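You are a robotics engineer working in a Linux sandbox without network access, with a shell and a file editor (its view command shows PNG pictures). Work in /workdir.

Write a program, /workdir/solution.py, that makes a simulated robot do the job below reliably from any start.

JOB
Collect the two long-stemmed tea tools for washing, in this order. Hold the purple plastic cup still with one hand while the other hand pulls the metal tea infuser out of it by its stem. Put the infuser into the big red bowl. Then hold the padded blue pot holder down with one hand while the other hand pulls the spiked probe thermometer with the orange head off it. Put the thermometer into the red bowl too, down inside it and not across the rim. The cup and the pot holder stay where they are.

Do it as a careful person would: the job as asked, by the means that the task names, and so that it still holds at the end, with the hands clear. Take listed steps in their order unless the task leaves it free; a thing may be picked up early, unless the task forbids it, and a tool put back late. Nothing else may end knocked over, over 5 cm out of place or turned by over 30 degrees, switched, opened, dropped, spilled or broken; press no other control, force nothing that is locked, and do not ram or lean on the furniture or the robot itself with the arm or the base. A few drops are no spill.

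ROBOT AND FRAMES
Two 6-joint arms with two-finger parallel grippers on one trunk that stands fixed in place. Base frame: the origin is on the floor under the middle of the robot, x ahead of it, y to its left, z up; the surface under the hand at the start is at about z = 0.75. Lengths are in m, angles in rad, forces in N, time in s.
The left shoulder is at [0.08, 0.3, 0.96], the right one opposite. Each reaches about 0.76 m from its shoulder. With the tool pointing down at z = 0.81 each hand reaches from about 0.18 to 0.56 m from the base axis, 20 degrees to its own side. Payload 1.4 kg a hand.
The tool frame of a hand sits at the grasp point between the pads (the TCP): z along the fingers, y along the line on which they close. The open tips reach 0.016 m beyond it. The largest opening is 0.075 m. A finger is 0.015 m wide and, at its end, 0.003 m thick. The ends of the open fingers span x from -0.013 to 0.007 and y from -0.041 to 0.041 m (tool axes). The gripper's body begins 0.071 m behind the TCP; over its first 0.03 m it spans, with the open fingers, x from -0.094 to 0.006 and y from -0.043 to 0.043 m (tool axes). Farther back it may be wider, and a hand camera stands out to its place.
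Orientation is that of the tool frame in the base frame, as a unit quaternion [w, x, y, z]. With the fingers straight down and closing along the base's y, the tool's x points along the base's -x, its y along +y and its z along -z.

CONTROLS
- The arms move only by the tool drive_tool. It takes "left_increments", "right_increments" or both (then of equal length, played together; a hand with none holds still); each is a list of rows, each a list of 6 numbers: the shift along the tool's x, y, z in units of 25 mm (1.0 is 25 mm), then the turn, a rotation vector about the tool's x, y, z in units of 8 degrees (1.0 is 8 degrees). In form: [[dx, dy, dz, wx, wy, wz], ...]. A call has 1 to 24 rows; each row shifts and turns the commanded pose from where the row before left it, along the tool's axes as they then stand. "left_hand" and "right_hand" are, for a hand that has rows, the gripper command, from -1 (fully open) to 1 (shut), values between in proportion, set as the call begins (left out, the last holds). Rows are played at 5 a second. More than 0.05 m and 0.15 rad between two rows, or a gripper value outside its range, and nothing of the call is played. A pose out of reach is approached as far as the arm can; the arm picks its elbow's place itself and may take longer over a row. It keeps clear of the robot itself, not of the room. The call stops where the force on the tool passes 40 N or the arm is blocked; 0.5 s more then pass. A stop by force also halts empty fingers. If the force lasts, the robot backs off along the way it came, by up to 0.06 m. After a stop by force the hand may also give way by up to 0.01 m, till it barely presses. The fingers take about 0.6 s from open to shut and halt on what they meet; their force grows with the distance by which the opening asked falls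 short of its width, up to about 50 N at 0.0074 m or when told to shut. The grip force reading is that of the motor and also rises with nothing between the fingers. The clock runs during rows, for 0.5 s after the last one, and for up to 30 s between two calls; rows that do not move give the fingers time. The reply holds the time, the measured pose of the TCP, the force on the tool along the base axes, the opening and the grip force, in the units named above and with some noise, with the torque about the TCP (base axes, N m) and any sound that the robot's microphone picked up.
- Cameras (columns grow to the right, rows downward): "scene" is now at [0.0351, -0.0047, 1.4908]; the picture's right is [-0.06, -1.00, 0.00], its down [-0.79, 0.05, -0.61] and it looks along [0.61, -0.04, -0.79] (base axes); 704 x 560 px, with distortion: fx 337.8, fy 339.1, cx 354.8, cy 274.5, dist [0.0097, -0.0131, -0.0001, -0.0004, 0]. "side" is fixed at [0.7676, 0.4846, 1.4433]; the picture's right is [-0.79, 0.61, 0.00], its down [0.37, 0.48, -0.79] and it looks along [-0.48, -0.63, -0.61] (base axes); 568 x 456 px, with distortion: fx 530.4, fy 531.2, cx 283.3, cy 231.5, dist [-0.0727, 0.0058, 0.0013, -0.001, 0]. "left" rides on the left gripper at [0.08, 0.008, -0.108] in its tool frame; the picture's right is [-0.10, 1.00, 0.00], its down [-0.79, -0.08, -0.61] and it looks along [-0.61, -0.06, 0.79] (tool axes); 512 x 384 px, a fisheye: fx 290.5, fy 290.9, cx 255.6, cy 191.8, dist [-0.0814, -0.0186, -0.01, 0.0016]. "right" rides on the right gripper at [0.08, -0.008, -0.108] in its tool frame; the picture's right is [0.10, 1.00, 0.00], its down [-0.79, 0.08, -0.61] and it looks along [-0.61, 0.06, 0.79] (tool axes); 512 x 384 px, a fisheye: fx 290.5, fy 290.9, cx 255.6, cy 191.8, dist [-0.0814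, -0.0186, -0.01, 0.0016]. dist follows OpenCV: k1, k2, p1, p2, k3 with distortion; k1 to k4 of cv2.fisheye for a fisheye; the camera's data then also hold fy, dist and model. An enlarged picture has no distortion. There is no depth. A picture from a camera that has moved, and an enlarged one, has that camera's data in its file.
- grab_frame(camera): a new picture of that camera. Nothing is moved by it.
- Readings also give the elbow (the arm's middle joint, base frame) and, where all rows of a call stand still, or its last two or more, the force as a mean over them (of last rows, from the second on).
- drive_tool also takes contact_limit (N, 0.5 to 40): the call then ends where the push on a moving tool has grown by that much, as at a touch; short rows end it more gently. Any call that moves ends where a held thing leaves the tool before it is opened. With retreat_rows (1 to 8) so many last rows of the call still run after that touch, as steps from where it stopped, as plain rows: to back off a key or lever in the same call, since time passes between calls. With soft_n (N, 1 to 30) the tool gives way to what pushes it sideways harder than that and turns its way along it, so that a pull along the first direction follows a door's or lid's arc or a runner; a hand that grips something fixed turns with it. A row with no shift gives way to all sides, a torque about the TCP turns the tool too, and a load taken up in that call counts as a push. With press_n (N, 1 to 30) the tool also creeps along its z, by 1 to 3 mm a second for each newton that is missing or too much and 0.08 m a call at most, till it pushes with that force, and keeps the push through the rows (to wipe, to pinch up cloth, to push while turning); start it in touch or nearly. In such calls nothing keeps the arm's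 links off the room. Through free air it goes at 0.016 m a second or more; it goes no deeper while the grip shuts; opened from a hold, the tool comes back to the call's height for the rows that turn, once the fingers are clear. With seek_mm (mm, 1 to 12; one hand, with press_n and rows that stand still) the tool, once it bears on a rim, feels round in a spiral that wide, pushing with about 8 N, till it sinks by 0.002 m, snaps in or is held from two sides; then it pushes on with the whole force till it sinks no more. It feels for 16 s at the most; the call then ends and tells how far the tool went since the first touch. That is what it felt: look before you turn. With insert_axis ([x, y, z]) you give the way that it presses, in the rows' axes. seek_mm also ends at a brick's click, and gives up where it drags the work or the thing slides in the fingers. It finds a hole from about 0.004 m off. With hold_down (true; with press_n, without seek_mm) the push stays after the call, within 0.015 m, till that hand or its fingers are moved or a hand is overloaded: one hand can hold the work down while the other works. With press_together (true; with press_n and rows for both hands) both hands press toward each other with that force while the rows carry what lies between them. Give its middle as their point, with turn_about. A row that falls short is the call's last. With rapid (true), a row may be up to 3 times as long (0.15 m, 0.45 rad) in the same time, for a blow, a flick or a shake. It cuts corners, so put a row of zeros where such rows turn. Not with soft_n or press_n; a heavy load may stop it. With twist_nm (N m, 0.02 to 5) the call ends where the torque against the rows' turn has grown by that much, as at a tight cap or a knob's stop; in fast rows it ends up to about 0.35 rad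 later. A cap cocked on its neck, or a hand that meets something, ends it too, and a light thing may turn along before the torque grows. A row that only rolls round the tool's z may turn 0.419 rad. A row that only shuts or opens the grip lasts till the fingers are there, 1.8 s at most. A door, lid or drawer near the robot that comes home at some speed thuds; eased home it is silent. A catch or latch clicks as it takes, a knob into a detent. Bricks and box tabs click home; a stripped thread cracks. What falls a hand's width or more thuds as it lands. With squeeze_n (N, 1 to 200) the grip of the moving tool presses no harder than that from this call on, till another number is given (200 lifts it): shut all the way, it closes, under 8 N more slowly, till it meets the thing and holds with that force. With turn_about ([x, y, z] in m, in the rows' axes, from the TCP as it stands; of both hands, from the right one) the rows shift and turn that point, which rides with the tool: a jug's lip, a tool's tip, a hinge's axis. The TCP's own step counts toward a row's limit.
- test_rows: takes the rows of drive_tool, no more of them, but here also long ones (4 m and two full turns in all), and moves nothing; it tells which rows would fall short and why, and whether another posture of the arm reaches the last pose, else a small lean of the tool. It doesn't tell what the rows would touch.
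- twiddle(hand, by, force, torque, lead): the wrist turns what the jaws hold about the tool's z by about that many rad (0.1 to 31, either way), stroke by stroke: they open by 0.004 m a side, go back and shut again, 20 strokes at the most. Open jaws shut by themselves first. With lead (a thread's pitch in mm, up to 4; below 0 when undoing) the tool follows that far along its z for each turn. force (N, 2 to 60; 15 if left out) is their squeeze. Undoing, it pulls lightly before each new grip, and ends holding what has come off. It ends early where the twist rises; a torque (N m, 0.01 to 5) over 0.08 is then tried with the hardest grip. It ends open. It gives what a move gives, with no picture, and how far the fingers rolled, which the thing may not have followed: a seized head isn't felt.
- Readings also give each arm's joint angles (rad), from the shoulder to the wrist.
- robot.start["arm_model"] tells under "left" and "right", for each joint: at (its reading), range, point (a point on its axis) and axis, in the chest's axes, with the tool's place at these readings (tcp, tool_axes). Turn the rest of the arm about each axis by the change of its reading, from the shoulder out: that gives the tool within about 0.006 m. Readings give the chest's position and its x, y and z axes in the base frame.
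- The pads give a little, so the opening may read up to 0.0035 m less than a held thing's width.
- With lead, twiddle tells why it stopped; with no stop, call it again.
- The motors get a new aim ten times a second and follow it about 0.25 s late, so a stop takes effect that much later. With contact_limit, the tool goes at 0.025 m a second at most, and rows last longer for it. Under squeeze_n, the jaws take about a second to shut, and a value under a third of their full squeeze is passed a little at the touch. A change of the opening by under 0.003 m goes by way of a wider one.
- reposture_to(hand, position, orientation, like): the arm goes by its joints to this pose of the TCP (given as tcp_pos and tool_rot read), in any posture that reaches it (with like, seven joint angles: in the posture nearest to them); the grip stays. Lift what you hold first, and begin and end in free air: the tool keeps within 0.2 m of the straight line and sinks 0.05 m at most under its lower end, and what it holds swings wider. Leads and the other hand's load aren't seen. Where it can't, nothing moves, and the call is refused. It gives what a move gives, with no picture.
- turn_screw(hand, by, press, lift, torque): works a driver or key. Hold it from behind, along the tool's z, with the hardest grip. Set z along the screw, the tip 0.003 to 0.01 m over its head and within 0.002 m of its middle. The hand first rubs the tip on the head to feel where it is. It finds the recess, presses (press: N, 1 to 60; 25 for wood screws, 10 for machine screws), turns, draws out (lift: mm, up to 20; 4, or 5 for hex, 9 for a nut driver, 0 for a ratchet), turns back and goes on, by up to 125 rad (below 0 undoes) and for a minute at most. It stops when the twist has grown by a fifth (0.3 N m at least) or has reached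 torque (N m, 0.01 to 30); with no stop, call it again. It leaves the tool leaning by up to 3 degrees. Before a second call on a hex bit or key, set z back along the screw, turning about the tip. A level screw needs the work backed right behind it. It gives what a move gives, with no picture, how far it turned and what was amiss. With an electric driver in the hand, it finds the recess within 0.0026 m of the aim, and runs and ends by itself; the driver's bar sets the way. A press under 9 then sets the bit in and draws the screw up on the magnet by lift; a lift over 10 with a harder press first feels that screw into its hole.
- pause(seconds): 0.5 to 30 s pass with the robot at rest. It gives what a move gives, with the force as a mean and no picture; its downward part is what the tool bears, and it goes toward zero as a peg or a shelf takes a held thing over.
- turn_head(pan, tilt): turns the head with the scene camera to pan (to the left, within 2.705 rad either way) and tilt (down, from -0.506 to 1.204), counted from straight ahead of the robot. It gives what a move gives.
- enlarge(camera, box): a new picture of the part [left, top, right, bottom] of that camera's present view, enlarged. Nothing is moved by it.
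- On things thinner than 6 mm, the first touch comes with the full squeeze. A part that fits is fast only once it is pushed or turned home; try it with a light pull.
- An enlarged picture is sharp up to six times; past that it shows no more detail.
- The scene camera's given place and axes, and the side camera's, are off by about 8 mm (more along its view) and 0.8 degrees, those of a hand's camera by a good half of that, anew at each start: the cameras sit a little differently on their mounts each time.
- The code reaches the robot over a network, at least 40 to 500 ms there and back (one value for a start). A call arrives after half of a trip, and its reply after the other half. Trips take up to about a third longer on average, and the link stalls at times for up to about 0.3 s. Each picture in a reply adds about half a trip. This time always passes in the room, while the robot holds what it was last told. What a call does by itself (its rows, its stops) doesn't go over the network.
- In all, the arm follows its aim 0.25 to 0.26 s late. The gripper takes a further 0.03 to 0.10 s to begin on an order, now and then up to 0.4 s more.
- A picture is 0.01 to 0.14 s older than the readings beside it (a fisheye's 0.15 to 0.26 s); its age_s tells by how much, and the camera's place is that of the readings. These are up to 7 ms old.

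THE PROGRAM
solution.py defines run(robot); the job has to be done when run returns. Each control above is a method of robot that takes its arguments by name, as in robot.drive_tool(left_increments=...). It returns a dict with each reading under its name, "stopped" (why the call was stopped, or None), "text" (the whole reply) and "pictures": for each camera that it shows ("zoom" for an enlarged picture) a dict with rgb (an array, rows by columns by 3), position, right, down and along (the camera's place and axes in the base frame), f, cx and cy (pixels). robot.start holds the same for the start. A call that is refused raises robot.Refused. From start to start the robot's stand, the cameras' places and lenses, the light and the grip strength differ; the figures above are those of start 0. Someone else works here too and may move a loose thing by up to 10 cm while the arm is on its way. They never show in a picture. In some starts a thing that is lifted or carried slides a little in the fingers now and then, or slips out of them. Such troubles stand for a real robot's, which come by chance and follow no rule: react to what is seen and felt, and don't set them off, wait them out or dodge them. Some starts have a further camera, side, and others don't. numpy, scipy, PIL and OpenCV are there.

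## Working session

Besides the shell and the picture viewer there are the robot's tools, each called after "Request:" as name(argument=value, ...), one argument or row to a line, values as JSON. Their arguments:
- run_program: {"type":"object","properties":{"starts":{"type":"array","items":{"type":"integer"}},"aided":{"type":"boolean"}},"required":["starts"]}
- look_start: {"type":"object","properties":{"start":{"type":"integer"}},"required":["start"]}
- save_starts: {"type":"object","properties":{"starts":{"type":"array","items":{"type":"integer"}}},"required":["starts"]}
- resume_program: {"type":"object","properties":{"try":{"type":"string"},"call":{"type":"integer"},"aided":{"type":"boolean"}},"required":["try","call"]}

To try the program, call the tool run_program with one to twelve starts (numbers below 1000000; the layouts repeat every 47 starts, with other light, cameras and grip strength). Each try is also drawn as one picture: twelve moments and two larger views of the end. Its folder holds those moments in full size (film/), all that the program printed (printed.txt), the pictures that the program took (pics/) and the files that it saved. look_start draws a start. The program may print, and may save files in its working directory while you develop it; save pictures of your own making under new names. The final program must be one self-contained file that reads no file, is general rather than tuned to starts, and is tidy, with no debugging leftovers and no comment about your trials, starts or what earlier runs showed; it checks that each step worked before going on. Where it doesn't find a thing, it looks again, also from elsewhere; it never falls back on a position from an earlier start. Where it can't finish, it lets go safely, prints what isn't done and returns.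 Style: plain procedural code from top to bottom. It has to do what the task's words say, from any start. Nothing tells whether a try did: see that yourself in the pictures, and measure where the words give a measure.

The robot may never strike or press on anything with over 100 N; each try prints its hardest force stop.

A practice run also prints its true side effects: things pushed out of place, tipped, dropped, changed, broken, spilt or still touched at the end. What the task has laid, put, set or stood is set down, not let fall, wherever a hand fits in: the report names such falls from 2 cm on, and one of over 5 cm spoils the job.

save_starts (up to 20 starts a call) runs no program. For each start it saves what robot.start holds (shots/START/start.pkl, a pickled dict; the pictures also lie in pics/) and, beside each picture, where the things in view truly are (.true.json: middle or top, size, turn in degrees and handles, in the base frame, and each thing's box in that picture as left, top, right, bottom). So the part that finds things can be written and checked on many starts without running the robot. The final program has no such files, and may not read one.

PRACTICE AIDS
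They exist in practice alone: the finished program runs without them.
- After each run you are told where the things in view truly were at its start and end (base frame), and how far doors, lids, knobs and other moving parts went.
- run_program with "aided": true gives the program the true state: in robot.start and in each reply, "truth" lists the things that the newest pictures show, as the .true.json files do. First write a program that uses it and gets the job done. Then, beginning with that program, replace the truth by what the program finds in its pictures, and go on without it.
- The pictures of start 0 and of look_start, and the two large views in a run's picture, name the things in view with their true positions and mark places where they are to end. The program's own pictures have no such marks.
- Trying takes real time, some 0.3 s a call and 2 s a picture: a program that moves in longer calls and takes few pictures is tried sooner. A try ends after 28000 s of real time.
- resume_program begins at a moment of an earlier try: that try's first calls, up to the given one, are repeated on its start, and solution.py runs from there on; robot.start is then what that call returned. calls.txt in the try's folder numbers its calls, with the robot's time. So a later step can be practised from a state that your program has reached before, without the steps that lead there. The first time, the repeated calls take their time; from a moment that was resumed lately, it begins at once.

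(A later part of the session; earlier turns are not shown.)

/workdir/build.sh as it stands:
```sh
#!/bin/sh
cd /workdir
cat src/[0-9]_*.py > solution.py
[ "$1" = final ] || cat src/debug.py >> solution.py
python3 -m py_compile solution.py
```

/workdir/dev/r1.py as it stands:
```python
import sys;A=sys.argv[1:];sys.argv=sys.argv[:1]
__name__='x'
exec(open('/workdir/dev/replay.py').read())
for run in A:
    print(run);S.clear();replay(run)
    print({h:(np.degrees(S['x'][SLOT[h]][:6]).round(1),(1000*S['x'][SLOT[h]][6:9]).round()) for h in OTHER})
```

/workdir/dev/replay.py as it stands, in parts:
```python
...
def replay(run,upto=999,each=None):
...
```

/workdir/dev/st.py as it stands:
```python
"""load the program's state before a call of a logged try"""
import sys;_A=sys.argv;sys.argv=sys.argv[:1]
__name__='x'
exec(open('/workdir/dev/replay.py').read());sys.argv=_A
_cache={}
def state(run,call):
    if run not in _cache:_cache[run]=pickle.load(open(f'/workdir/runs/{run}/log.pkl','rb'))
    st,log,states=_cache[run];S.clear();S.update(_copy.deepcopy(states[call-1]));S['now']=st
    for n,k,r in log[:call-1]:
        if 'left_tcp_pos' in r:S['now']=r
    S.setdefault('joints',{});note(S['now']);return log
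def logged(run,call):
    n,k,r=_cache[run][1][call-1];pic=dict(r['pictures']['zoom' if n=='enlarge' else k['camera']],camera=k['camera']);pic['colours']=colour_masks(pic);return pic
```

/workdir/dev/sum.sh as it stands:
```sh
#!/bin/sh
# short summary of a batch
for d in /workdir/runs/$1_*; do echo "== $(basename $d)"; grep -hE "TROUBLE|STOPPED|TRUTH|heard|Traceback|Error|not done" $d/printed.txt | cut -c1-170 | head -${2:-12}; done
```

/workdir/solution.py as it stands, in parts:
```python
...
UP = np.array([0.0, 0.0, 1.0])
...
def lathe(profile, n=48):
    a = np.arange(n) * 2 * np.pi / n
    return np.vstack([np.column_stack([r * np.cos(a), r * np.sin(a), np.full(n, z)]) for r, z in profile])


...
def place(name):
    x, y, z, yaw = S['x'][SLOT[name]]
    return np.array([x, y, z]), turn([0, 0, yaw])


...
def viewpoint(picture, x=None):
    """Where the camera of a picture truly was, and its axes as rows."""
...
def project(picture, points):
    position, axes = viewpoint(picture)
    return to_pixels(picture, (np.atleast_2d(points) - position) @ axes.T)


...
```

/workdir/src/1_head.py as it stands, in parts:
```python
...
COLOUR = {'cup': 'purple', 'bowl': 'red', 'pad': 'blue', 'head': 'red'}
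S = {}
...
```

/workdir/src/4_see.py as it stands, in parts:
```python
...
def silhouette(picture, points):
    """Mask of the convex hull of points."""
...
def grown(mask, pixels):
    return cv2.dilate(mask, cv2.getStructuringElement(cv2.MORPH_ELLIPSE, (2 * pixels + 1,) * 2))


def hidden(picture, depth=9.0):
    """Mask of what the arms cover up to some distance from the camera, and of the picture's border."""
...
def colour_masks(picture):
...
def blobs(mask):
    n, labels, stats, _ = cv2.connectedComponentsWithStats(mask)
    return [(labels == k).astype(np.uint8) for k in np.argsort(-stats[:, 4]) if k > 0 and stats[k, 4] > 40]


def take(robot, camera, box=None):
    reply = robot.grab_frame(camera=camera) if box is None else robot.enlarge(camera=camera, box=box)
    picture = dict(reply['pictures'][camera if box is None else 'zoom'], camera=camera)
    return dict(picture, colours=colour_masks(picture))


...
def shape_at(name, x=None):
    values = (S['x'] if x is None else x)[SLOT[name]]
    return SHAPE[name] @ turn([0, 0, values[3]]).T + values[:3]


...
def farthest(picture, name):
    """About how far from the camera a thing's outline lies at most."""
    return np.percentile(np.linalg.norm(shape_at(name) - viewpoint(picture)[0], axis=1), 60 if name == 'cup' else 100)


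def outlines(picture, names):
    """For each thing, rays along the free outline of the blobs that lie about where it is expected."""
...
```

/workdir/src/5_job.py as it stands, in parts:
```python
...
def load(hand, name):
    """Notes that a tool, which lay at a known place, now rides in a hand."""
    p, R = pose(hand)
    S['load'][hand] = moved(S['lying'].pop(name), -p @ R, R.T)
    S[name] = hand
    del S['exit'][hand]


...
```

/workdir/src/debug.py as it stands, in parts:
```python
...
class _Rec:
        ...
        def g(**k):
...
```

View /workdir/dev/m.png

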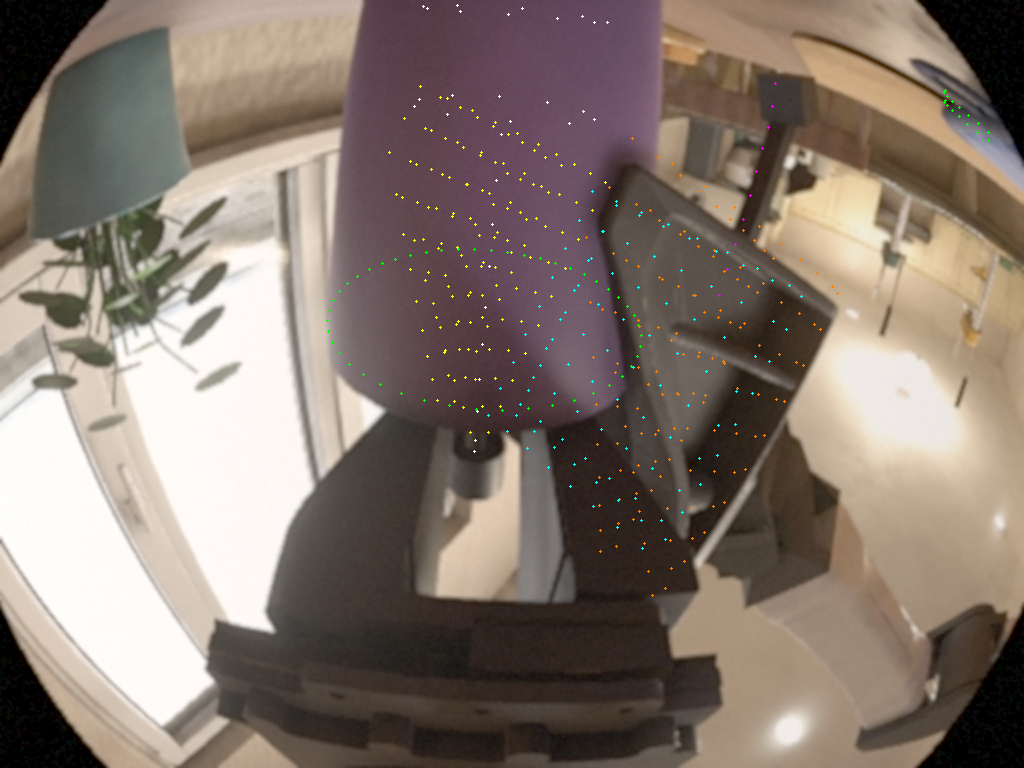

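```bash
cd /workdir && cat > dev/d1.py <<'EOF'
exec(open('/workdir/dev/st.py').read())
run,c=sys.argv[1],int(sys.argv[2]);state(run,c);pic=logged(run,c);name=sys.argv[3]
cov=hidden(pic,farthest(pic,name));im=pic['rgb'].copy();im[cov>0]=im[cov>0]//2+np.uint8([0,100,0]);m=pic['colours'][COLOUR[name]]
im2=pic['rgb']//3;im2[m>0]=(200,0,200);im2[pic['colours']['edge']]+=np.uint8([0,150,0])
Image.fromarray(np.hstack([im,im2])).save('/workdir/dev/m.png');print({k:len(v) for k,v in outlines(pic,[name]).items()})
EOF
python3 dev/d1.py 014_start21 25 cup
```

```text
{}
```

View /workdir/dev/m.png

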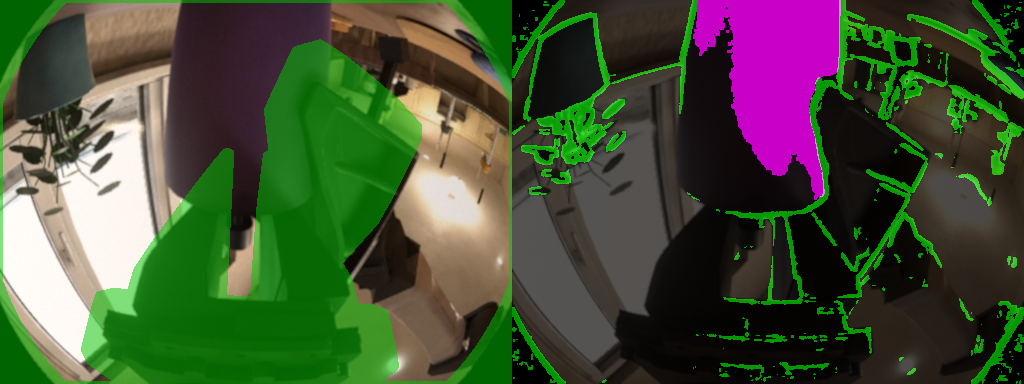

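```bash
cd /workdir && cat > dev/e2.py <<'EOF'
exec(open('/workdir/dev/st.py').read())
import collections
H=collections.defaultdict(lambda:np.zeros((200,200)))
for run in sys.argv[1:]:
    log=state(run,2)
    for i,(n,k,r) in enumerate(log[:-1],1):
        if n not in('grab_frame','enlarge') or (n=='grab_frame' and k['camera']=='scene'):continue
        state(run,i+1)
        if 'cup' not in S['found']:continue
        pic=logged(run,i);g=np.log(cv2.GaussianBlur(pic['rgb'].astype(np.float32),(0,0),0.9)+6);a,b=g[...,0]-g[...,1],g[...,2]-g[...,1]
        e=silhouette(pic,shape_at('cup'));free=hidden(pic)==0
        for o in('bowl',):free&=grown(silhouette(pic,shape_at(o)),4)==0
        ins=(grown(1-e,4)==0)&(grown(1-e,14)>0)&free;out=(grown(e,30)>grown(e,7))&(hidden(pic,0)==0)
        for nm,m in(('in',ins),('out',out)):
            if m.sum()>200:H[nm]+=np.histogram2d(b[m],a[m],200,[[-0.8,1.0],[-0.6,1.2]])[0]/m.sum()
    _cache.clear()
im=np.zeros((200,200,3))
for c,nm in((0,'in'),(1,'out')):im[...,c]=np.log1p(H[nm]/H[nm].sum()*3e5)/8
im=cv2.resize((255*np.clip(im,0,1)).astype(np.uint8)[::-1],(800,800),interpolation=0)
for v in np.arange(-0.6,1.01,0.2):
    x=int((v+0.6)/1.8*800);y=int((1-v)/1.8*800);im[:,x]=np.maximum(im[:,x],70);im[min(y,799)]=np.maximum(im[min(y,799)],70);cv2.putText(im,'%.1f'%v,(x,795),0,0.4,(255,255,255));cv2.putText(im,'%.1f'%v,(2,y),0,0.4,(255,255,255))
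Image.fromarray(im).save('/workdir/dev/m.png');pickle.dump(dict(H),open('/workdir/dev/H.pkl','wb'))
EOF
python3 dev/e2.py 014_start3 014_start4 014_start21 014_start22
```

```text
(no output)
```

View /workdir/dev/m.png

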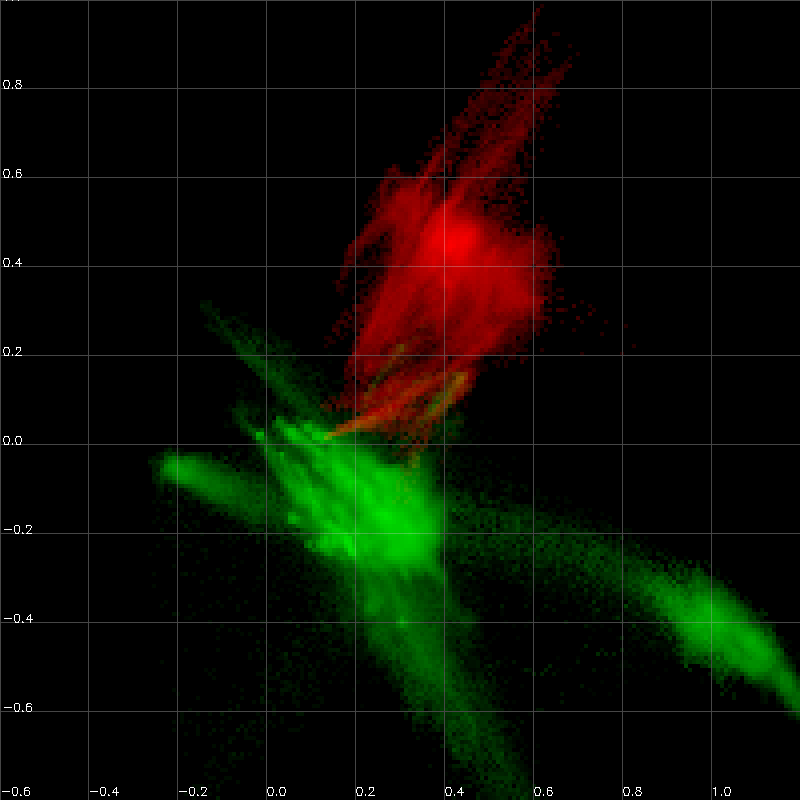

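```bash
cd /workdir && sed -i "s/'purple': (a > 0.1) \& (b > 0.2)/'purple': (a > 0.1) \& (b > 0.04) \& (b + 0.6 * a > 0.33)/" src/4_see.py && grep -n "'purple': (" src/4_see.py && ./build.sh && cat > dev/e3.py <<'EOF'
import sys;__name__='x';sys.argv=sys.argv[:1]
exec(open('/workdir/dev/replay.py').read())
for n in range(20):
    st=pickle.load(open(f'/workdir/shots/{n}/start.pkl','rb'));print(n,{c:[int(b.sum()) for b in blobs(colour_masks(p)['purple'])][:4] for c,p in st['pictures'].items() if c!='side'})
EOF
python3 dev/e3.py; python3 dev/r1.py 014_start21 | sed -n 9,11p | cut -c1-200
```

```text
90:    masks = {'purple': (a > 0.1) & (b > 0.04) & (b + 0.6 * a > 0.33), 'red': a > 0.65, 'blue': (a < -0.1) & (b > 0.22)}
0 {'scene': [934], 'right': [1012], 'left': [1189]}
1 {'scene': [901], 'right': [471], 'left': []}
2 {'scene': [1083], 'right': [473], 'left': []}
3 {'scene': [798], 'right': [570], 'left': []}
4 {'scene': [1187], 'right': [724], 'left': []}
5 {'scene': [841], 'right': [1067], 'left': [395]}
6 {'scene': [832], 'right': [442], 'left': [871]}
7 {'scene': [770], 'right': [441], 'left': []}
8 {'scene': [988], 'right': [627], 'left': [404]}
9 {'scene': [650], 'right': [704], 'left': [357]}
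10 {'scene': [685], 'right': [994], 'left': [712]}
11 {'scene': [888], 'right': [439], 'left': []}
12 {'scene': [815], 'right': [466], 'left': [82, 55]}
13 {'scene': [924], 'right': [597], 'left': [253]}
14 {'scene': [995], 'right': [802], 'left': []}
15 {'scene': [1240], 'right': [1061], 'left': [515, 93]}
16 {'scene': [891], 'right': [414], 'left': [327]}
17 {'scene': [764], 'right': [525], 'left': []}
18 {'scene': [1126], 'right': [571], 'left': [275, 87]}
19 {'scene': [993], 'right': [731], 'left': []}
   [22] left dtcp [1.0, 2.0, -1.0] {'cup': [0, -1, 0], 'bowl': [0, -1, 0]} [(17, {'cup': 0.3, 'bowl': 0.4})] 1 
   [25] right dtcp [-1.0, -1.0, -0.0] {'cup': [0, 0, 0]} [(2, {'cup': 0.2})] 1 
   [35] scene dtcp  {'cup': [0, 1, 0], 'bowl': [0, 0, 0], 'pad': [0, 0, 0], 'head': [0, 0, 0]} [(22, {'cup': 0.4, 'bowl': 0.7, 'pad': 0.2, 'head': 0.3})] 1 
```

Request:
run_program(
  starts=[23,24,25,26,27,28,29,30],
  aided=true,
)

```text
start 23: the program ran to its end; ended at 228 s after 84 calls; force stops 0; side effects: none; picture: runs/015_start23/film.png
truly, at the start (base frame, m): purple plastic cup middle [0.66, 0.1, 0.798], turned -90.0 degrees; tea infuser middle [0.66, 0.1, 0.824], turned -90.0 degrees; popcorn bowl top [0.5, -0.1, 0.76], turned -90.0 degrees; pot holder middle [0.48, 0.119, 0.758], turned -90.0 degrees; probe thermometer middle [0.48, 0.106, 0.77], turned -90.0 degrees; popcorn bowl middle [0.5, -0.1, 0.805], turned -90.0 degrees; cork placemat middle [0.48, 0.4, 0.752], turned -90.0 degrees; cork placemat middle [0.48, -0.2, 0.752], turned -90.0 degrees; slice of bread middle [0.779, 0.336, 0.771]; bread board middle [0.78, 0.395, 0.757], turned -90.0 degrees; slice of bread middle [0.779, 0.454, 0.771]
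truly, at the end (base frame, m): purple plastic cup middle [0.66, 0.099, 0.798], turned -90.0 degrees; tea infuser middle [0.511, -0.1, 0.788], turned -82.0 degrees; popcorn bowl top [0.501, -0.1, 0.76], turned -90.0 degrees; pot holder middle [0.48, 0.119, 0.758], turned -90.0 degrees; probe thermometer middle [0.522, -0.117, 0.814], turned -55.0 degrees; popcorn bowl middle [0.501, -0.1, 0.805], turned -90.0 degrees; cork placemat middle [0.48, 0.4, 0.752], turned -90.0 degrees; cork placemat middle [0.48, -0.2, 0.752], turned -90.0 degrees
ad': 0.3})] 1 
   [65-65] straight left [0.48  0.171 0.83 ] err [-1.7 -0.8 -3. ] [-0.   0.4  0.3] room 0.030 gap 0.058
press after [-0.00180327 -0.00150789 -0.003295  ] [-1.0, -0.9, 7.3]
STEP at call 69 bowl left t 192.6
lay [-54.949  12.      0.014   7.733] 0.45
   [71] left dtcp [-1.0, 0.0, -2.0] {'cup': [0, 0, 0], 'bowl': [0, 0, 0]} [(10, {'cup': 0.5, 'bowl': 0.4})] 1 
   [72-72] straight left [ 0.48  -0.047  0.863] err [2.9 0.3 2.2] [0.  0.2 0.4] room 0.030 gap 0.244
   [73] left dtcp [-1.0, -1.0, 0.0] {'cup': [0, 0, 0], 'bowl': [0, 0, 0]} [(10, {'cup': 0.5, 'bowl': 0.3})] 1 
   [74-74] straight left [ 0.482 -0.049  0.837] err [ 0.4 -3.5  3.3] [-0.6 -0.4 -0.2] room 0.030 gap 0.247
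   lower 0.004 [ 0.0036 -0.0017  0.0019] [-4.6, 2.6, 0.8]
   lower -0.002 [ 0.0015 -0.0021  0.0072] [-0.9, 0.9, 3.5]
cpu 45.98210254 est {'cup': [0.6596, 0.1008, 0.7504, 0.0983], 'bowl': [0.5016, -0.0995, 0.7534, 0.6913], 'pad': [0.4682, 0.1188, 0.7503, 1.5753], 'head': [0.4796, 0.1639, 0.7609, 4.7198]}

start 24: the program ran to its end; ended at 228 s after 85 calls; force stops 0; side effects: none; picture: runs/015_start24/film.png
truly, at the start (base frame, m): purple plastic cup middle [0.61, 0.1, 0.798], turned -90.0 degrees; tea infuser middle [0.61, 0.1, 0.824], turned -90.0 degrees; popcorn bowl top [0.45, -0.1, 0.76], turned -90.0 degrees; pot holder middle [0.43, 0.119, 0.758], turned -90.0 degrees; probe thermometer middle [0.43, 0.106, 0.77], turned -90.0 degrees; popcorn bowl middle [0.45, -0.1, 0.805], turned -90.0 degrees; cork placemat middle [0.43, -0.2, 0.752], turned -90.0 degrees; cork placemat middle [0.43, 0.4, 0.752], turned -90.0 degrees; slice of bread middle [0.729, 0.336, 0.771]; bread board middle [0.73, 0.395, 0.757], turned -90.0 degrees; slice of bread middle [0.729, 0.454, 0.771]
truly, at the end (base frame, m): purple plastic cup middle [0.611, 0.099, 0.798], turned -90.0 degrees; tea infuser middle [0.461, -0.101, 0.788], turned -99.0 degrees; popcorn bowl top [0.451, -0.097, 0.76], turned -90.0 degrees; pot holder middle [0.43, 0.118, 0.757], turned -90.0 degrees; probe thermometer middle [0.452, -0.126, 0.814], turned -95.0 degrees; popcorn bowl middle [0.451, -0.097, 0.805], turned -90.0 degrees; cork placemat middle [0.43, 0.4, 0.752], turned -90.0 degrees; cork placemat middle [0.43, -0.2, 0.752], turned -90.0 degrees; slice of bread middle [0.729, 0.336, 0.771]
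65] left dtcp [-1.0, 0.0, 1.0] {'head': [1, 0, 0]} [(2, {'head': 0.2})] 1 
   [66-66] straight left [0.43  0.171 0.832] err [-1.8  2.3 -2.7] [0.2 0.8 0. ] room 0.030 gap 0.046
press after [-0.00042679 -0.00047636 -0.00341529] [0.0, -0.7, 5.3]
STEP at call 70 bowl left t 193.8
lay [-88.592  12.      0.015   5.073] 0.43
   [72] left dtcp [0.0, 2.0, -2.0] {'bowl': [0, 0, 0]} [(6, {'bowl': 0.5})] 1 
   [73-73] straight left [ 0.461 -0.043  0.867] err [ 2.9 -2.   2.3] [-0.2 -0.1  0.1] room 0.030 gap 0.232
   [74] left dtcp [-2.0, -1.0, 1.0] {'bowl': [0, 0, 0]} [(8, {'bowl': 0.6})] 1 
   [75-75] straight left [ 0.462 -0.046  0.841] err [ 1.1 -3.7  2.1] [-0.9 -0.1 -0.2] room 0.030 gap 0.240
   lower 0.004 [-0.0008 -0.0015  0.0009] [-5.6, 3.5, 1.8]
   lower -0.002 [-0.0009 -0.0009  0.0062] [-5.2, 4.4, 2.3]
cpu 45.611360917 est {'cup': [0.6077, 0.1002, 0.7505, 0.1695], 'bowl': [0.4494, -0.0979, 0.7542, 0.5646], 'pad': [0.4173, 0.1204, 0.7478, 0.0011], 'head': [0.4298, 0.1637, 0.7633, 4.7231]}

start 25: the program ran to its end; ended at 191 s after 85 calls; force stops 0; side effects: none; picture: runs/015_start25/film.png
truly, at the start (base frame, m): purple plastic cup middle [0.61, 0.05, 0.798], turned -90.0 degrees; tea infuser middle [0.61, 0.05, 0.824], turned -90.0 degrees; popcorn bowl top [0.45, -0.15, 0.76], turned -90.0 degrees; pot holder middle [0.43, 0.069, 0.758], turned -90.0 degrees; probe thermometer middle [0.43, 0.056, 0.77], turned -90.0 degrees; popcorn bowl middle [0.45, -0.15, 0.805], turned -90.0 degrees; cork placemat middle [0.43, 0.35, 0.752], turned -90.0 degrees; cork placemat middle [0.43, -0.25, 0.752], turned -90.0 degrees; slice of bread middle [0.729, 0.286, 0.771]; bread board middle [0.73, 0.345, 0.757], turned -90.0 degrees; slice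 of bread middle [0.729, 0.404, 0.771]
truly, at the end (base frame, m): purple plastic cup middle [0.611, 0.05, 0.798], turned -90.0 degrees; tea infuser middle [0.458, -0.159, 0.789], turned -127.0 degrees; popcorn bowl top [0.45, -0.149, 0.76], turned -91.0 degrees; pot holder middle [0.43, 0.068, 0.757], turned -90.0 degrees; probe thermometer middle [0.46, -0.176, 0.815], turned -83.0 degrees; popcorn bowl middle [0.45, -0.149, 0.805], turned -91.0 degrees; cork placemat middle [0.43, 0.351, 0.752], turned -90.0 degrees; cork placemat middle [0.43, -0.25, 0.752], turned -90.0 degrees
ft dtcp [0.0, -0.0, 0.0] {'head': [-1, -1, 0]} [(2, {'head': 0.3})] 1 
   [67-67] straight left [0.432 0.122 0.832] err [-0.4  1.3 -1.3] [0.1 0.5 0.3] room 0.030 gap 0.052
press after [ 0.0011923  -0.00102564  0.00169643] [-0.6, -0.9, 7.7]
STEP at call 70 bowl left t 162.6
lay [-80.709  12.      0.015  12.965] 0.4
   [72] left dtcp [-0.0, -2.0, -5.0] {'bowl': [0, 0, 0]} [(11, {'bowl': 0.4})] 1 
   [73-73] straight left [ 0.455 -0.093  0.863] err [ 3.   2.  -2.6] [-0.2 -0.5  0.5] room 0.030 gap 0.194
   [74] left dtcp [-2.0, -0.0, -0.0] {'bowl': [0, 0, 0]} [(7, {'bowl': 0.5})] 1 
   [75-75] straight left [ 0.455 -0.096  0.837] err [ 0.3 -3.1  2.5] [-0.5  0.1 -0.2] room 0.030 gap 0.192
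   lower 0.004 [-0.0001 -0.0026  0.0029] [-1.4, 1.8, 1.5]
   lower -0.002 [ 0.0012 -0.0001  0.0065] [-3.2, 2.8, 1.2]
cpu 42.86941647 est {'cup': [0.6116, 0.0518, 0.7506, 0.2753], 'bowl': [0.4513, -0.1483, 0.7533, 0.4783], 'pad': [0.4198, 0.0708, 0.7486, -0.0002], 'head': [0.4307, 0.1147, 0.7628, 4.6983]}

start 26: the program ran to its end; ended at 217 s after 86 calls; force stops 0; side effects: none; picture: runs/015_start26/film.png
truly, at the start (base frame, m): purple plastic cup middle [0.66, 0.15, 0.798], turned -90.0 degrees; tea infuser middle [0.66, 0.15, 0.824], turned -90.0 degrees; popcorn bowl top [0.5, -0.05, 0.76], turned -90.0 degrees; pot holder middle [0.48, 0.169, 0.758], turned -90.0 degrees; probe thermometer middle [0.48, 0.156, 0.77], turned -90.0 degrees; popcorn bowl middle [0.5, -0.05, 0.805], turned -90.0 degrees; cork placemat middle [0.48, -0.15, 0.752], turned -90.0 degrees; cork placemat middle [0.48, 0.45, 0.752], turned -90.0 degrees; slice of bread middle [0.779, 0.386, 0.771]; bread board middle [0.78, 0.445, 0.757], turned -90.0 degrees; slice of bread middle [0.779, 0.504, 0.771]
truly, at the end (base frame, m): purple plastic cup middle [0.662, 0.149, 0.798], turned -90.0 degrees; tea infuser middle [0.511, -0.05, 0.788], turned -92.0 degrees; popcorn bowl top [0.501, -0.047, 0.76], turned -88.0 degrees; pot holder middle [0.48, 0.169, 0.758], turned -90.0 degrees; probe thermometer middle [0.513, -0.071, 0.814], turned -77.0 degrees; popcorn bowl middle [0.501, -0.047, 0.805], turned -88.0 degrees; cork placemat middle [0.48, 0.45, 0.752], turned -90.0 degrees; cork placemat middle [0.48, -0.15, 0.752], turned -90.0 degrees
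0273
   [65] left dtcp [-0.0, 0.0, 0.0] {'head': [0, 0, 0]} [(1, {'head': 0.2})] 1 
   [66-66] straight left [0.483 0.22  0.831] err [-3.8  0.7 -4.4] [0.5 1.  0.2] room 0.030 gap 0.057
press after [-0.00065671 -0.00247234 -0.00126849] [-1.6, -0.5, 5.4]
STEP at call 70 bowl left t 185.5
lay [-75.141  12.      0.011   6.878] 0.48
   [72] left dtcp [-0.0, 1.0, -3.0] {'bowl': [0, 0, 0]} [(9, {'bowl': 0.6})] 1 
   [73-73] straight left [0.498 0.005 0.862] err [1.7 1.5 1.2] [-0.1  0.1  0.5] room 0.030 gap 0.304
   [74] left dtcp [-2.0, -1.0, -0.0] {'bowl': [0, 0, 0]} [(6, {'bowl': 0.4})] 1 
   [75-76] straight left [0.499 0.003 0.836] err [-0.2 -1.4  0.5] [-0.6  0.1 -0.3] room 0.030 gap 0.312
   lower 0.004 [ 0.0007 -0.0006  0.0027] [-0.8, 0.0, 0.6]
   lower -0.002 [ 0.001  -0.0004  0.0064] [-0.5, 1.1, 3.4]
cpu 45.202586508 est {'cup': [0.6627, 0.1496, 0.7504, 0.1941], 'bowl': [0.5026, -0.0502, 0.7531, 1.516], 'pad': [0.4715, 0.1684, 0.7496, 1.5631], 'head': [0.4826, 0.2132, 0.761, 4.713]}

start 27: the program ran to its end; ended at 193 s after 86 calls; force stops 0; side effects: none; picture: runs/015_start27/film.png
truly, at the start (base frame, m): purple plastic cup middle [0.61, 0.15, 0.798], turned -90.0 degrees; tea infuser middle [0.61, 0.15, 0.824], turned -90.0 degrees; popcorn bowl top [0.45, -0.05, 0.76], turned -90.0 degrees; pot holder middle [0.43, 0.169, 0.758], turned -90.0 degrees; probe thermometer middle [0.43, 0.156, 0.77], turned -90.0 degrees; popcorn bowl middle [0.45, -0.05, 0.805], turned -90.0 degrees; cork placemat middle [0.43, 0.45, 0.752], turned -90.0 degrees; cork placemat middle [0.43, -0.15, 0.752], turned -90.0 degrees; slice of bread middle [0.729, 0.386, 0.771]; bread board middle [0.73, 0.445, 0.757], turned -90.0 degrees; slice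 of bread middle [0.729, 0.504, 0.771]
truly, at the end (base frame, m): purple plastic cup middle [0.609, 0.149, 0.798], turned -90.0 degrees; tea infuser middle [0.464, -0.054, 0.79], turned -114.0 degrees; popcorn bowl top [0.45, -0.05, 0.76], turned -90.0 degrees; pot holder middle [0.43, 0.168, 0.757], turned -90.0 degrees; probe thermometer middle [0.476, -0.066, 0.815], turned -50.0 degrees; popcorn bowl middle [0.45, -0.05, 0.805], turned -90.0 degrees; cork placemat middle [0.43, 0.451, 0.752], turned -90.0 degrees; cork placemat middle [0.43, -0.15, 0.752], turned -90.0 degrees
': 0.2})] 1 
   [67-67] straight left [0.431 0.221 0.831] err [ 0.5 -0.1  0.5] [-0.2  0.1  0.1] room 0.030 gap 0.055
press after [ 0.00049958 -0.00290858  0.00150033] [-0.5, -1.5, 6.8]
STEP at call 71 bowl left t 165.9
lay [-48.263  12.      0.011   6.906] 0.34
   [73] left dtcp [-1.0, 1.0, -3.0] {'cup': [0, 0, 0], 'bowl': [0, 0, 0]} [(13, {'cup': 0.5, 'bowl': 0.4})] 1 
   [74-74] straight left [ 0.422 -0.001  0.861] err [ 0.5  1.2 -1.6] [0.  0.1 0.2] room 0.030 gap 0.269
   [75] left dtcp [-1.0, -0.0, -0.0] {'cup': [0, 0, 0], 'bowl': [0, 0, 0]} [(9, {'cup': 0.4, 'bowl': 0.3})] 1 
   [76-76] straight left [ 0.424 -0.003  0.835] err [ 0.9 -2.7  2.5] [-0.3 -0.1 -0.2] room 0.030 gap 0.268
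   lower 0.004 [ 0.0026 -0.0008  0.0014] [0.5, -0.9, 1.1]
   lower -0.002 [ 0.0008 -0.0014  0.0067] [-1.0, 1.7, 3.0]
cpu 42.422936771 est {'cup': [0.6086, 0.1513, 0.7505, 0.1431], 'bowl': [0.4521, -0.0495, 0.7539, 0.8372], 'pad': [0.4186, 0.1695, 0.7484, 0.0053], 'head': [0.431, 0.2137, 0.7622, 4.718]}

start 28: the program ran to its end; ended at 203 s after 85 calls; force stops 0; side effects: none; picture: runs/015_start28/film.png
truly, at the start (base frame, m): purple plastic cup middle [0.66, 0.1, 0.798], turned -90.0 degrees; tea infuser middle [0.66, 0.1, 0.824], turned -90.0 degrees; popcorn bowl top [0.5, -0.1, 0.76], turned -90.0 degrees; pot holder middle [0.48, 0.119, 0.758], turned -90.0 degrees; probe thermometer middle [0.48, 0.106, 0.77], turned -90.0 degrees; popcorn bowl middle [0.5, -0.1, 0.805], turned -90.0 degrees; cork placemat middle [0.48, -0.2, 0.752], turned -90.0 degrees; cork placemat middle [0.48, 0.4, 0.752], turned -90.0 degrees; slice of bread middle [0.779, 0.336, 0.771]; bread board middle [0.78, 0.395, 0.757], turned -90.0 degrees; slice of bread middle [0.779, 0.454, 0.771]
truly, at the end (base frame, m): purple plastic cup middle [0.659, 0.099, 0.798], turned -90.0 degrees; tea infuser middle [0.517, -0.102, 0.789], turned -51.0 degrees; popcorn bowl top [0.5, -0.1, 0.76], turned -90.0 degrees; pot holder middle [0.48, 0.119, 0.758], turned -90.0 degrees; probe thermometer middle [0.533, -0.099, 0.815], turned -30.0 degrees; popcorn bowl middle [0.5, -0.1, 0.805], turned -90.0 degrees; cork placemat middle [0.48, 0.4, 0.752], turned -90.0 degrees; cork placemat middle [0.48, -0.2, 0.752], turned -90.0 degrees
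 {'head': 0.2})] 1 
   [66-66] straight left [0.483 0.172 0.831] err [-0.9  1.1 -5. ] [0.5 1.2 0. ] room 0.030 gap 0.061
press after [-0.00201681  0.00080334 -0.00332492] [0.5, 0.0, 6.1]
STEP at call 70 bowl left t 172.5
lay [-32.053  12.      0.014   7.786] 0.58
   [72] left dtcp [-4.0, 1.0, -2.0] {'cup': [0, 0, 0], 'bowl': [0, 0, 0]} [(15, {'cup': 0.4, 'bowl': 0.5})] 1 
   [73-73] straight left [ 0.464 -0.057  0.862] err [1.4 0.1 1.4] [0.2 0.1 0.5] room 0.030 gap 0.211
   [74] left dtcp [-0.0, -0.0, 0.0] {'cup': [0, 0, 0], 'bowl': [0, 0, 0]} [(10, {'cup': 0.5, 'bowl': 0.4})] 1 
   [75-75] straight left [ 0.466 -0.059  0.836] err [ 3.2 -1.5  0.9] [-0.5 -0.8  0. ] room 0.029 gap 0.216
   lower 0.004 [ 0.0019 -0.0014  0.0037] [-3.7, 3.8, 0.3]
   lower -0.002 [ 0.0015 -0.0013  0.007 ] [-0.5, -1.4, 3.4]
cpu 45.017784883 est {'cup': [0.662, 0.1021, 0.7505, 0.209], 'bowl': [0.5049, -0.0982, 0.7531, 0.5603], 'pad': [0.4723, 0.1209, 0.7494, 1.5732], 'head': [0.4824, 0.1651, 0.7617, 4.7198]}

start 29: the program ran to its end; ended at 220 s after 85 calls; force stops 0; side effects: none; picture: runs/015_start29/film.png
truly, at the start (base frame, m): purple plastic cup middle [0.61, 0.1, 0.798], turned -90.0 degrees; tea infuser middle [0.61, 0.1, 0.824], turned -90.0 degrees; popcorn bowl top [0.45, -0.1, 0.76], turned -90.0 degrees; pot holder middle [0.43, 0.119, 0.758], turned -90.0 degrees; probe thermometer middle [0.43, 0.106, 0.77], turned -90.0 degrees; popcorn bowl middle [0.45, -0.1, 0.805], turned -90.0 degrees; cork placemat middle [0.43, 0.4, 0.752], turned -90.0 degrees; cork placemat middle [0.43, -0.2, 0.752], turned -90.0 degrees; slice of bread middle [0.729, 0.336, 0.771]; bread board middle [0.73, 0.395, 0.757], turned -90.0 degrees; slice of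 bread middle [0.729, 0.454, 0.771]
truly, at the end (base frame, m): purple plastic cup middle [0.61, 0.1, 0.798], turned -90.0 degrees; tea infuser middle [0.466, -0.102, 0.789], turned -64.0 degrees; popcorn bowl top [0.45, -0.1, 0.76], turned -90.0 degrees; pot holder middle [0.429, 0.118, 0.757], turned -90.0 degrees; probe thermometer middle [0.461, -0.122, 0.814], turned -69.0 degrees; popcorn bowl middle [0.45, -0.1, 0.805], turned -90.0 degrees; cork placemat middle [0.43, 0.4, 0.752], turned -90.0 degrees; cork placemat middle [0.43, -0.2, 0.752], turned -90.0 degrees
] left dtcp [0.0, -0.0, -0.0] {'head': [0, -1, 0]} [(2, {'head': 0.3})] 1 
   [66-66] straight left [0.434 0.173 0.831] err [-2.5  2.  -2.7] [0.4 0.6 0. ] room 0.030 gap 0.044
press after [-0.00221506 -0.00231967 -0.00431599] [2.2, 3.5, 4.6]
STEP at call 70 bowl left t 186.8
lay [-71.682  12.622  -0.004  -3.052] 0.36
   [72] left dtcp [-3.0, -0.0, -4.0] {'bowl': [0, 0, 0]} [(11, {'bowl': 0.5})] 1 
   [73-73] straight left [ 0.432 -0.046  0.859] err [0.5 0.1 1.1] [-0.2 -0.1  0.6] room 0.030 gap 0.240
   [74] left dtcp [-2.0, -1.0, -0.0] {'bowl': [0, 0, 0]} [(9, {'bowl': 0.5})] 1 
   [75-75] straight left [ 0.433 -0.048  0.833] err [ 1.2 -2.4 -0. ] [-0.6 -0.4 -0.4] room 0.030 gap 0.249
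   lower 0.004 [ 0.001  -0.0034  0.0026] [-3.6, 3.4, -1.1]
   lower -0.002 [ 0.0024 -0.001   0.0072] [-2.6, 2.2, 3.7]
cpu 45.812630903 est {'cup': [0.6137, 0.1019, 0.7501, 0.0198], 'bowl': [0.4533, -0.0982, 0.753, 0.7237], 'pad': [0.4213, 0.1215, 0.7507, 1.5658], 'head': [0.4335, 0.1656, 0.7619, 4.7154]}

start 30: the program ran to its end; ended at 215 s after 84 calls; force stops 0; side effects: none; picture: runs/015_start30/film.png
truly, at the start (base frame, m): purple plastic cup middle [0.66, 0.15, 0.798], turned -90.0 degrees; tea infuser middle [0.66, 0.15, 0.824], turned -90.0 degrees; popcorn bowl top [0.5, -0.05, 0.76], turned -90.0 degrees; pot holder middle [0.48, 0.169, 0.758], turned -90.0 degrees; probe thermometer middle [0.48, 0.156, 0.77], turned -90.0 degrees; popcorn bowl middle [0.5, -0.05, 0.805], turned -90.0 degrees; cork placemat middle [0.48, 0.45, 0.752], turned -90.0 degrees; cork placemat middle [0.48, -0.15, 0.752], turned -90.0 degrees; slice of bread middle [0.779, 0.386, 0.771]; bread board middle [0.78, 0.445, 0.757], turned -90.0 degrees; slice of bread middle [0.779, 0.504, 0.771]
truly, at the end (base frame, m): purple plastic cup middle [0.661, 0.15, 0.798], turned -90.0 degrees; tea infuser middle [0.506, -0.042, 0.788], turned -44.0 degrees; popcorn bowl top [0.5, -0.05, 0.76], turned -90.0 degrees; pot holder middle [0.48, 0.168, 0.757], turned -90.0 degrees; probe thermometer middle [0.501, -0.061, 0.826], turned -37.0 degrees; popcorn bowl middle [0.5, -0.05, 0.805], turned -90.0 degrees; cork placemat middle [0.48, 0.45, 0.752], turned -90.0 degrees; cork placemat middle [0.48, -0.15, 0.752], turned -90.0 degrees
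[(1, {'head': 0.2})] 1 
   [65-65] straight left [0.481 0.223 0.831] err [-2.   1.1 -2.4] [0.2 0.7 0.1] room 0.030 gap 0.043
press after [-0.00157462 -0.00002313 -0.00293865] [-0.7, -1.8, 7.5]
STEP at call 69 bowl left t 183.7
lay [-36.752  12.788  -0.008  -5.485] 0.31
   [71] left dtcp [0.0, 1.0, -2.0] {'cup': [0, 0, 0], 'bowl': [0, 0, 0]} [(12, {'cup': 0.4, 'bowl': 0.5})] 1 
   [72-72] straight left [ 0.455 -0.021  0.859] err [1.1 0.  1. ] [0.2 0.2 0. ] room 0.030 gap 0.277
   [73] left dtcp [-1.0, -1.0, -0.0] {'cup': [0, 0, 0], 'bowl': [0, 0, 0]} [(11, {'cup': 0.5, 'bowl': 0.4})] 1 
   [74-74] straight left [ 0.457 -0.023  0.833] err [1.2 0.3 0.6] [-0.  -0.1  0.1] room 0.030 gap 0.285
   lower 0.004 [ 0.0007 -0.0028  0.0021] [-1.5, 0.7, 1.2]
   lower -0.002 [ 0.0015 -0.001   0.0055] [-1.2, 1.5, 1.2]
cpu 47.132711504 est {'cup': [0.6615, 0.1527, 0.75, 0.1445], 'bowl': [0.503, -0.0477, 0.7529, 0.9393], 'pad': [0.4695, 0.1713, 0.7496, 0.003], 'head': [0.4807, 0.2155, 0.7623, 4.7199]}
```

```bash
cd /workdir && dev/sum.sh 015 | grep -v "^==" | head; cp solution.py dev/solution_015.py; cp -r src dev/src_015; cat > dev/e4.py <<'EOF'
exec(open('/workdir/dev/st.py').read())
rows=[]
for run in sys.argv[1:]:
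    log=state(run,2);out=[];crops=[]
    z=[i for i,(n,k,r) in enumerate(log,1) if n=='enlarge']
    for i in (z[0],z[-3],z[-1]):
        state(run,min(i+1,len(log)));pic=logged(run,i)
        g=np.log(cv2.GaussianBlur(pic['rgb'].astype(np.float32),(0,0),0.9)+6);a=g[...,0]-g[...,1]
        foot=place('bowl')[0];m=silhouette(pic,foot+lathe([(0.096,0.101)]))>0;A=np.pi*0.096**2*1e4
        out.append('%4.1f/%4.1f/%4.1f'%tuple(A*(a[m]<t).mean() for t in(0.35,0.5,0.65)))
        K=place('cup')[0]+0.135*UP;uv=project(pic,K)[0];s=pic['f']/np.linalg.norm(K-viewpoint(pic)[0])
        L=g.mean(2);d=cv2.morphologyEx(cv2.GaussianBlur(L,(0,0),0.003*s),cv2.MORPH_BLACKHAT,cv2.getStructuringElement(2,(int(0.03*s)|1,)*2));u,v=uv.round().astype(int);r=int(0.008*s)
        C=np.log(cv2.GaussianBlur(pic['rgb'].astype(np.float32),(0,0),0.002*s)+6).max(2);Cd=np.median(C[v-40:v+40,u-40:u+40])-C[v-r:v+r+1,u-r:u+r+1].min()
        out.append('knob %.2f %.2f |'%(d[v-r:v+r+1,u-r:u+r+1].max(),Cd))
        if i!=z[-1]:crops.append(cv2.resize((255*(pic['rgb'][max(v-30,0):v+70,u-40:u+40]/255.)**0.7).astype(np.uint8),(160,200)))
    print(run,*out,pic['rgb'].shape,round(s));rows.append(np.vstack(crops));_cache.clear()
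Image.fromarray(np.hstack(rows[:8])).save('/workdir/dev/m.png')
EOF
python3 dev/e4.py $(cd runs; ls -d 015_* 014_*)
```

```text
014_start21  0.0/ 1.6/ 6.0 knob 1.02 1.12 | 12.0/18.3/27.2 knob 0.05 0.06 | 20.8/28.8/42.0 knob 0.06 0.06 | (563, 704, 3) 690
014_start22  0.0/ 1.0/ 4.2 knob 0.81 0.98 | 13.1/18.7/26.1 knob 0.01 -0.01 | 20.8/29.2/40.4 knob 0.02 -0.01 | (563, 704, 3) 721
014_start3  0.0/ 2.0/ 5.6 knob 0.80 0.96 | 10.2/17.3/27.1 knob 0.03 0.03 | 16.0/25.6/36.8 knob 0.04 0.04 | (563, 704, 3) 702
014_start4  0.0/ 1.2/ 4.5 knob 0.92 1.07 | 14.7/20.5/28.2 knob 0.03 0.11 | 24.0/33.5/43.5 knob 0.03 0.12 | (563, 704, 3) 728
015_start23  0.0/ 1.9/ 5.7 knob 0.85 1.06 | 15.2/21.8/29.8 knob 0.04 0.12 | 23.4/34.3/44.6 knob 0.04 0.11 | (563, 704, 3) 700
015_start24  0.0/ 0.7/ 3.4 knob 0.82 1.01 | 10.2/15.7/22.7 knob 0.02 0.05 | 16.4/24.7/34.2 knob 0.02 0.04 | (563, 704, 3) 724
015_start25  0.0/ 0.0/ 0.0 knob 0.87 1.16 | 10.9/15.4/20.5 knob 0.07 0.20 | 19.8/27.2/34.4 knob 0.09 0.18 | (563, 704, 3) 739
015_start26  0.9/ 4.4/13.9 knob 0.87 0.98 | 13.2/21.1/32.1 knob 0.03 0.05 | 21.5/32.7/46.8 knob 0.03 0.06 | (563, 704, 3) 699
015_start27  0.3/ 2.7/11.2 knob 0.86 1.04 | 13.0/20.1/32.2 knob 0.01 -0.01 | 21.8/33.9/46.6 knob 0.01 -0.01 | (563, 704, 3) 725
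015_start28  0.0/ 0.6/ 3.9 knob 0.90 1.04 | 13.4/18.8/26.7 knob 0.05 0.09 | 15.0/22.7/36.9 knob 0.04 0.08 | (563, 704, 3) 700
015_start29  0.0/ 0.1/ 2.8 knob 0.90 1.01 | 12.5/17.7/25.5 knob 0.03 0.06 | 18.8/25.6/34.4 knob 0.03 0.06 | (563, 704, 3) 728
015_start30  2.9/ 7.1/17.4 knob 0.87 1.06 | 14.3/23.2/38.3 knob 0.06 0.07 | 19.2/31.1/49.2 knob 0.06 0.06 | (563, 704, 3) 692
```

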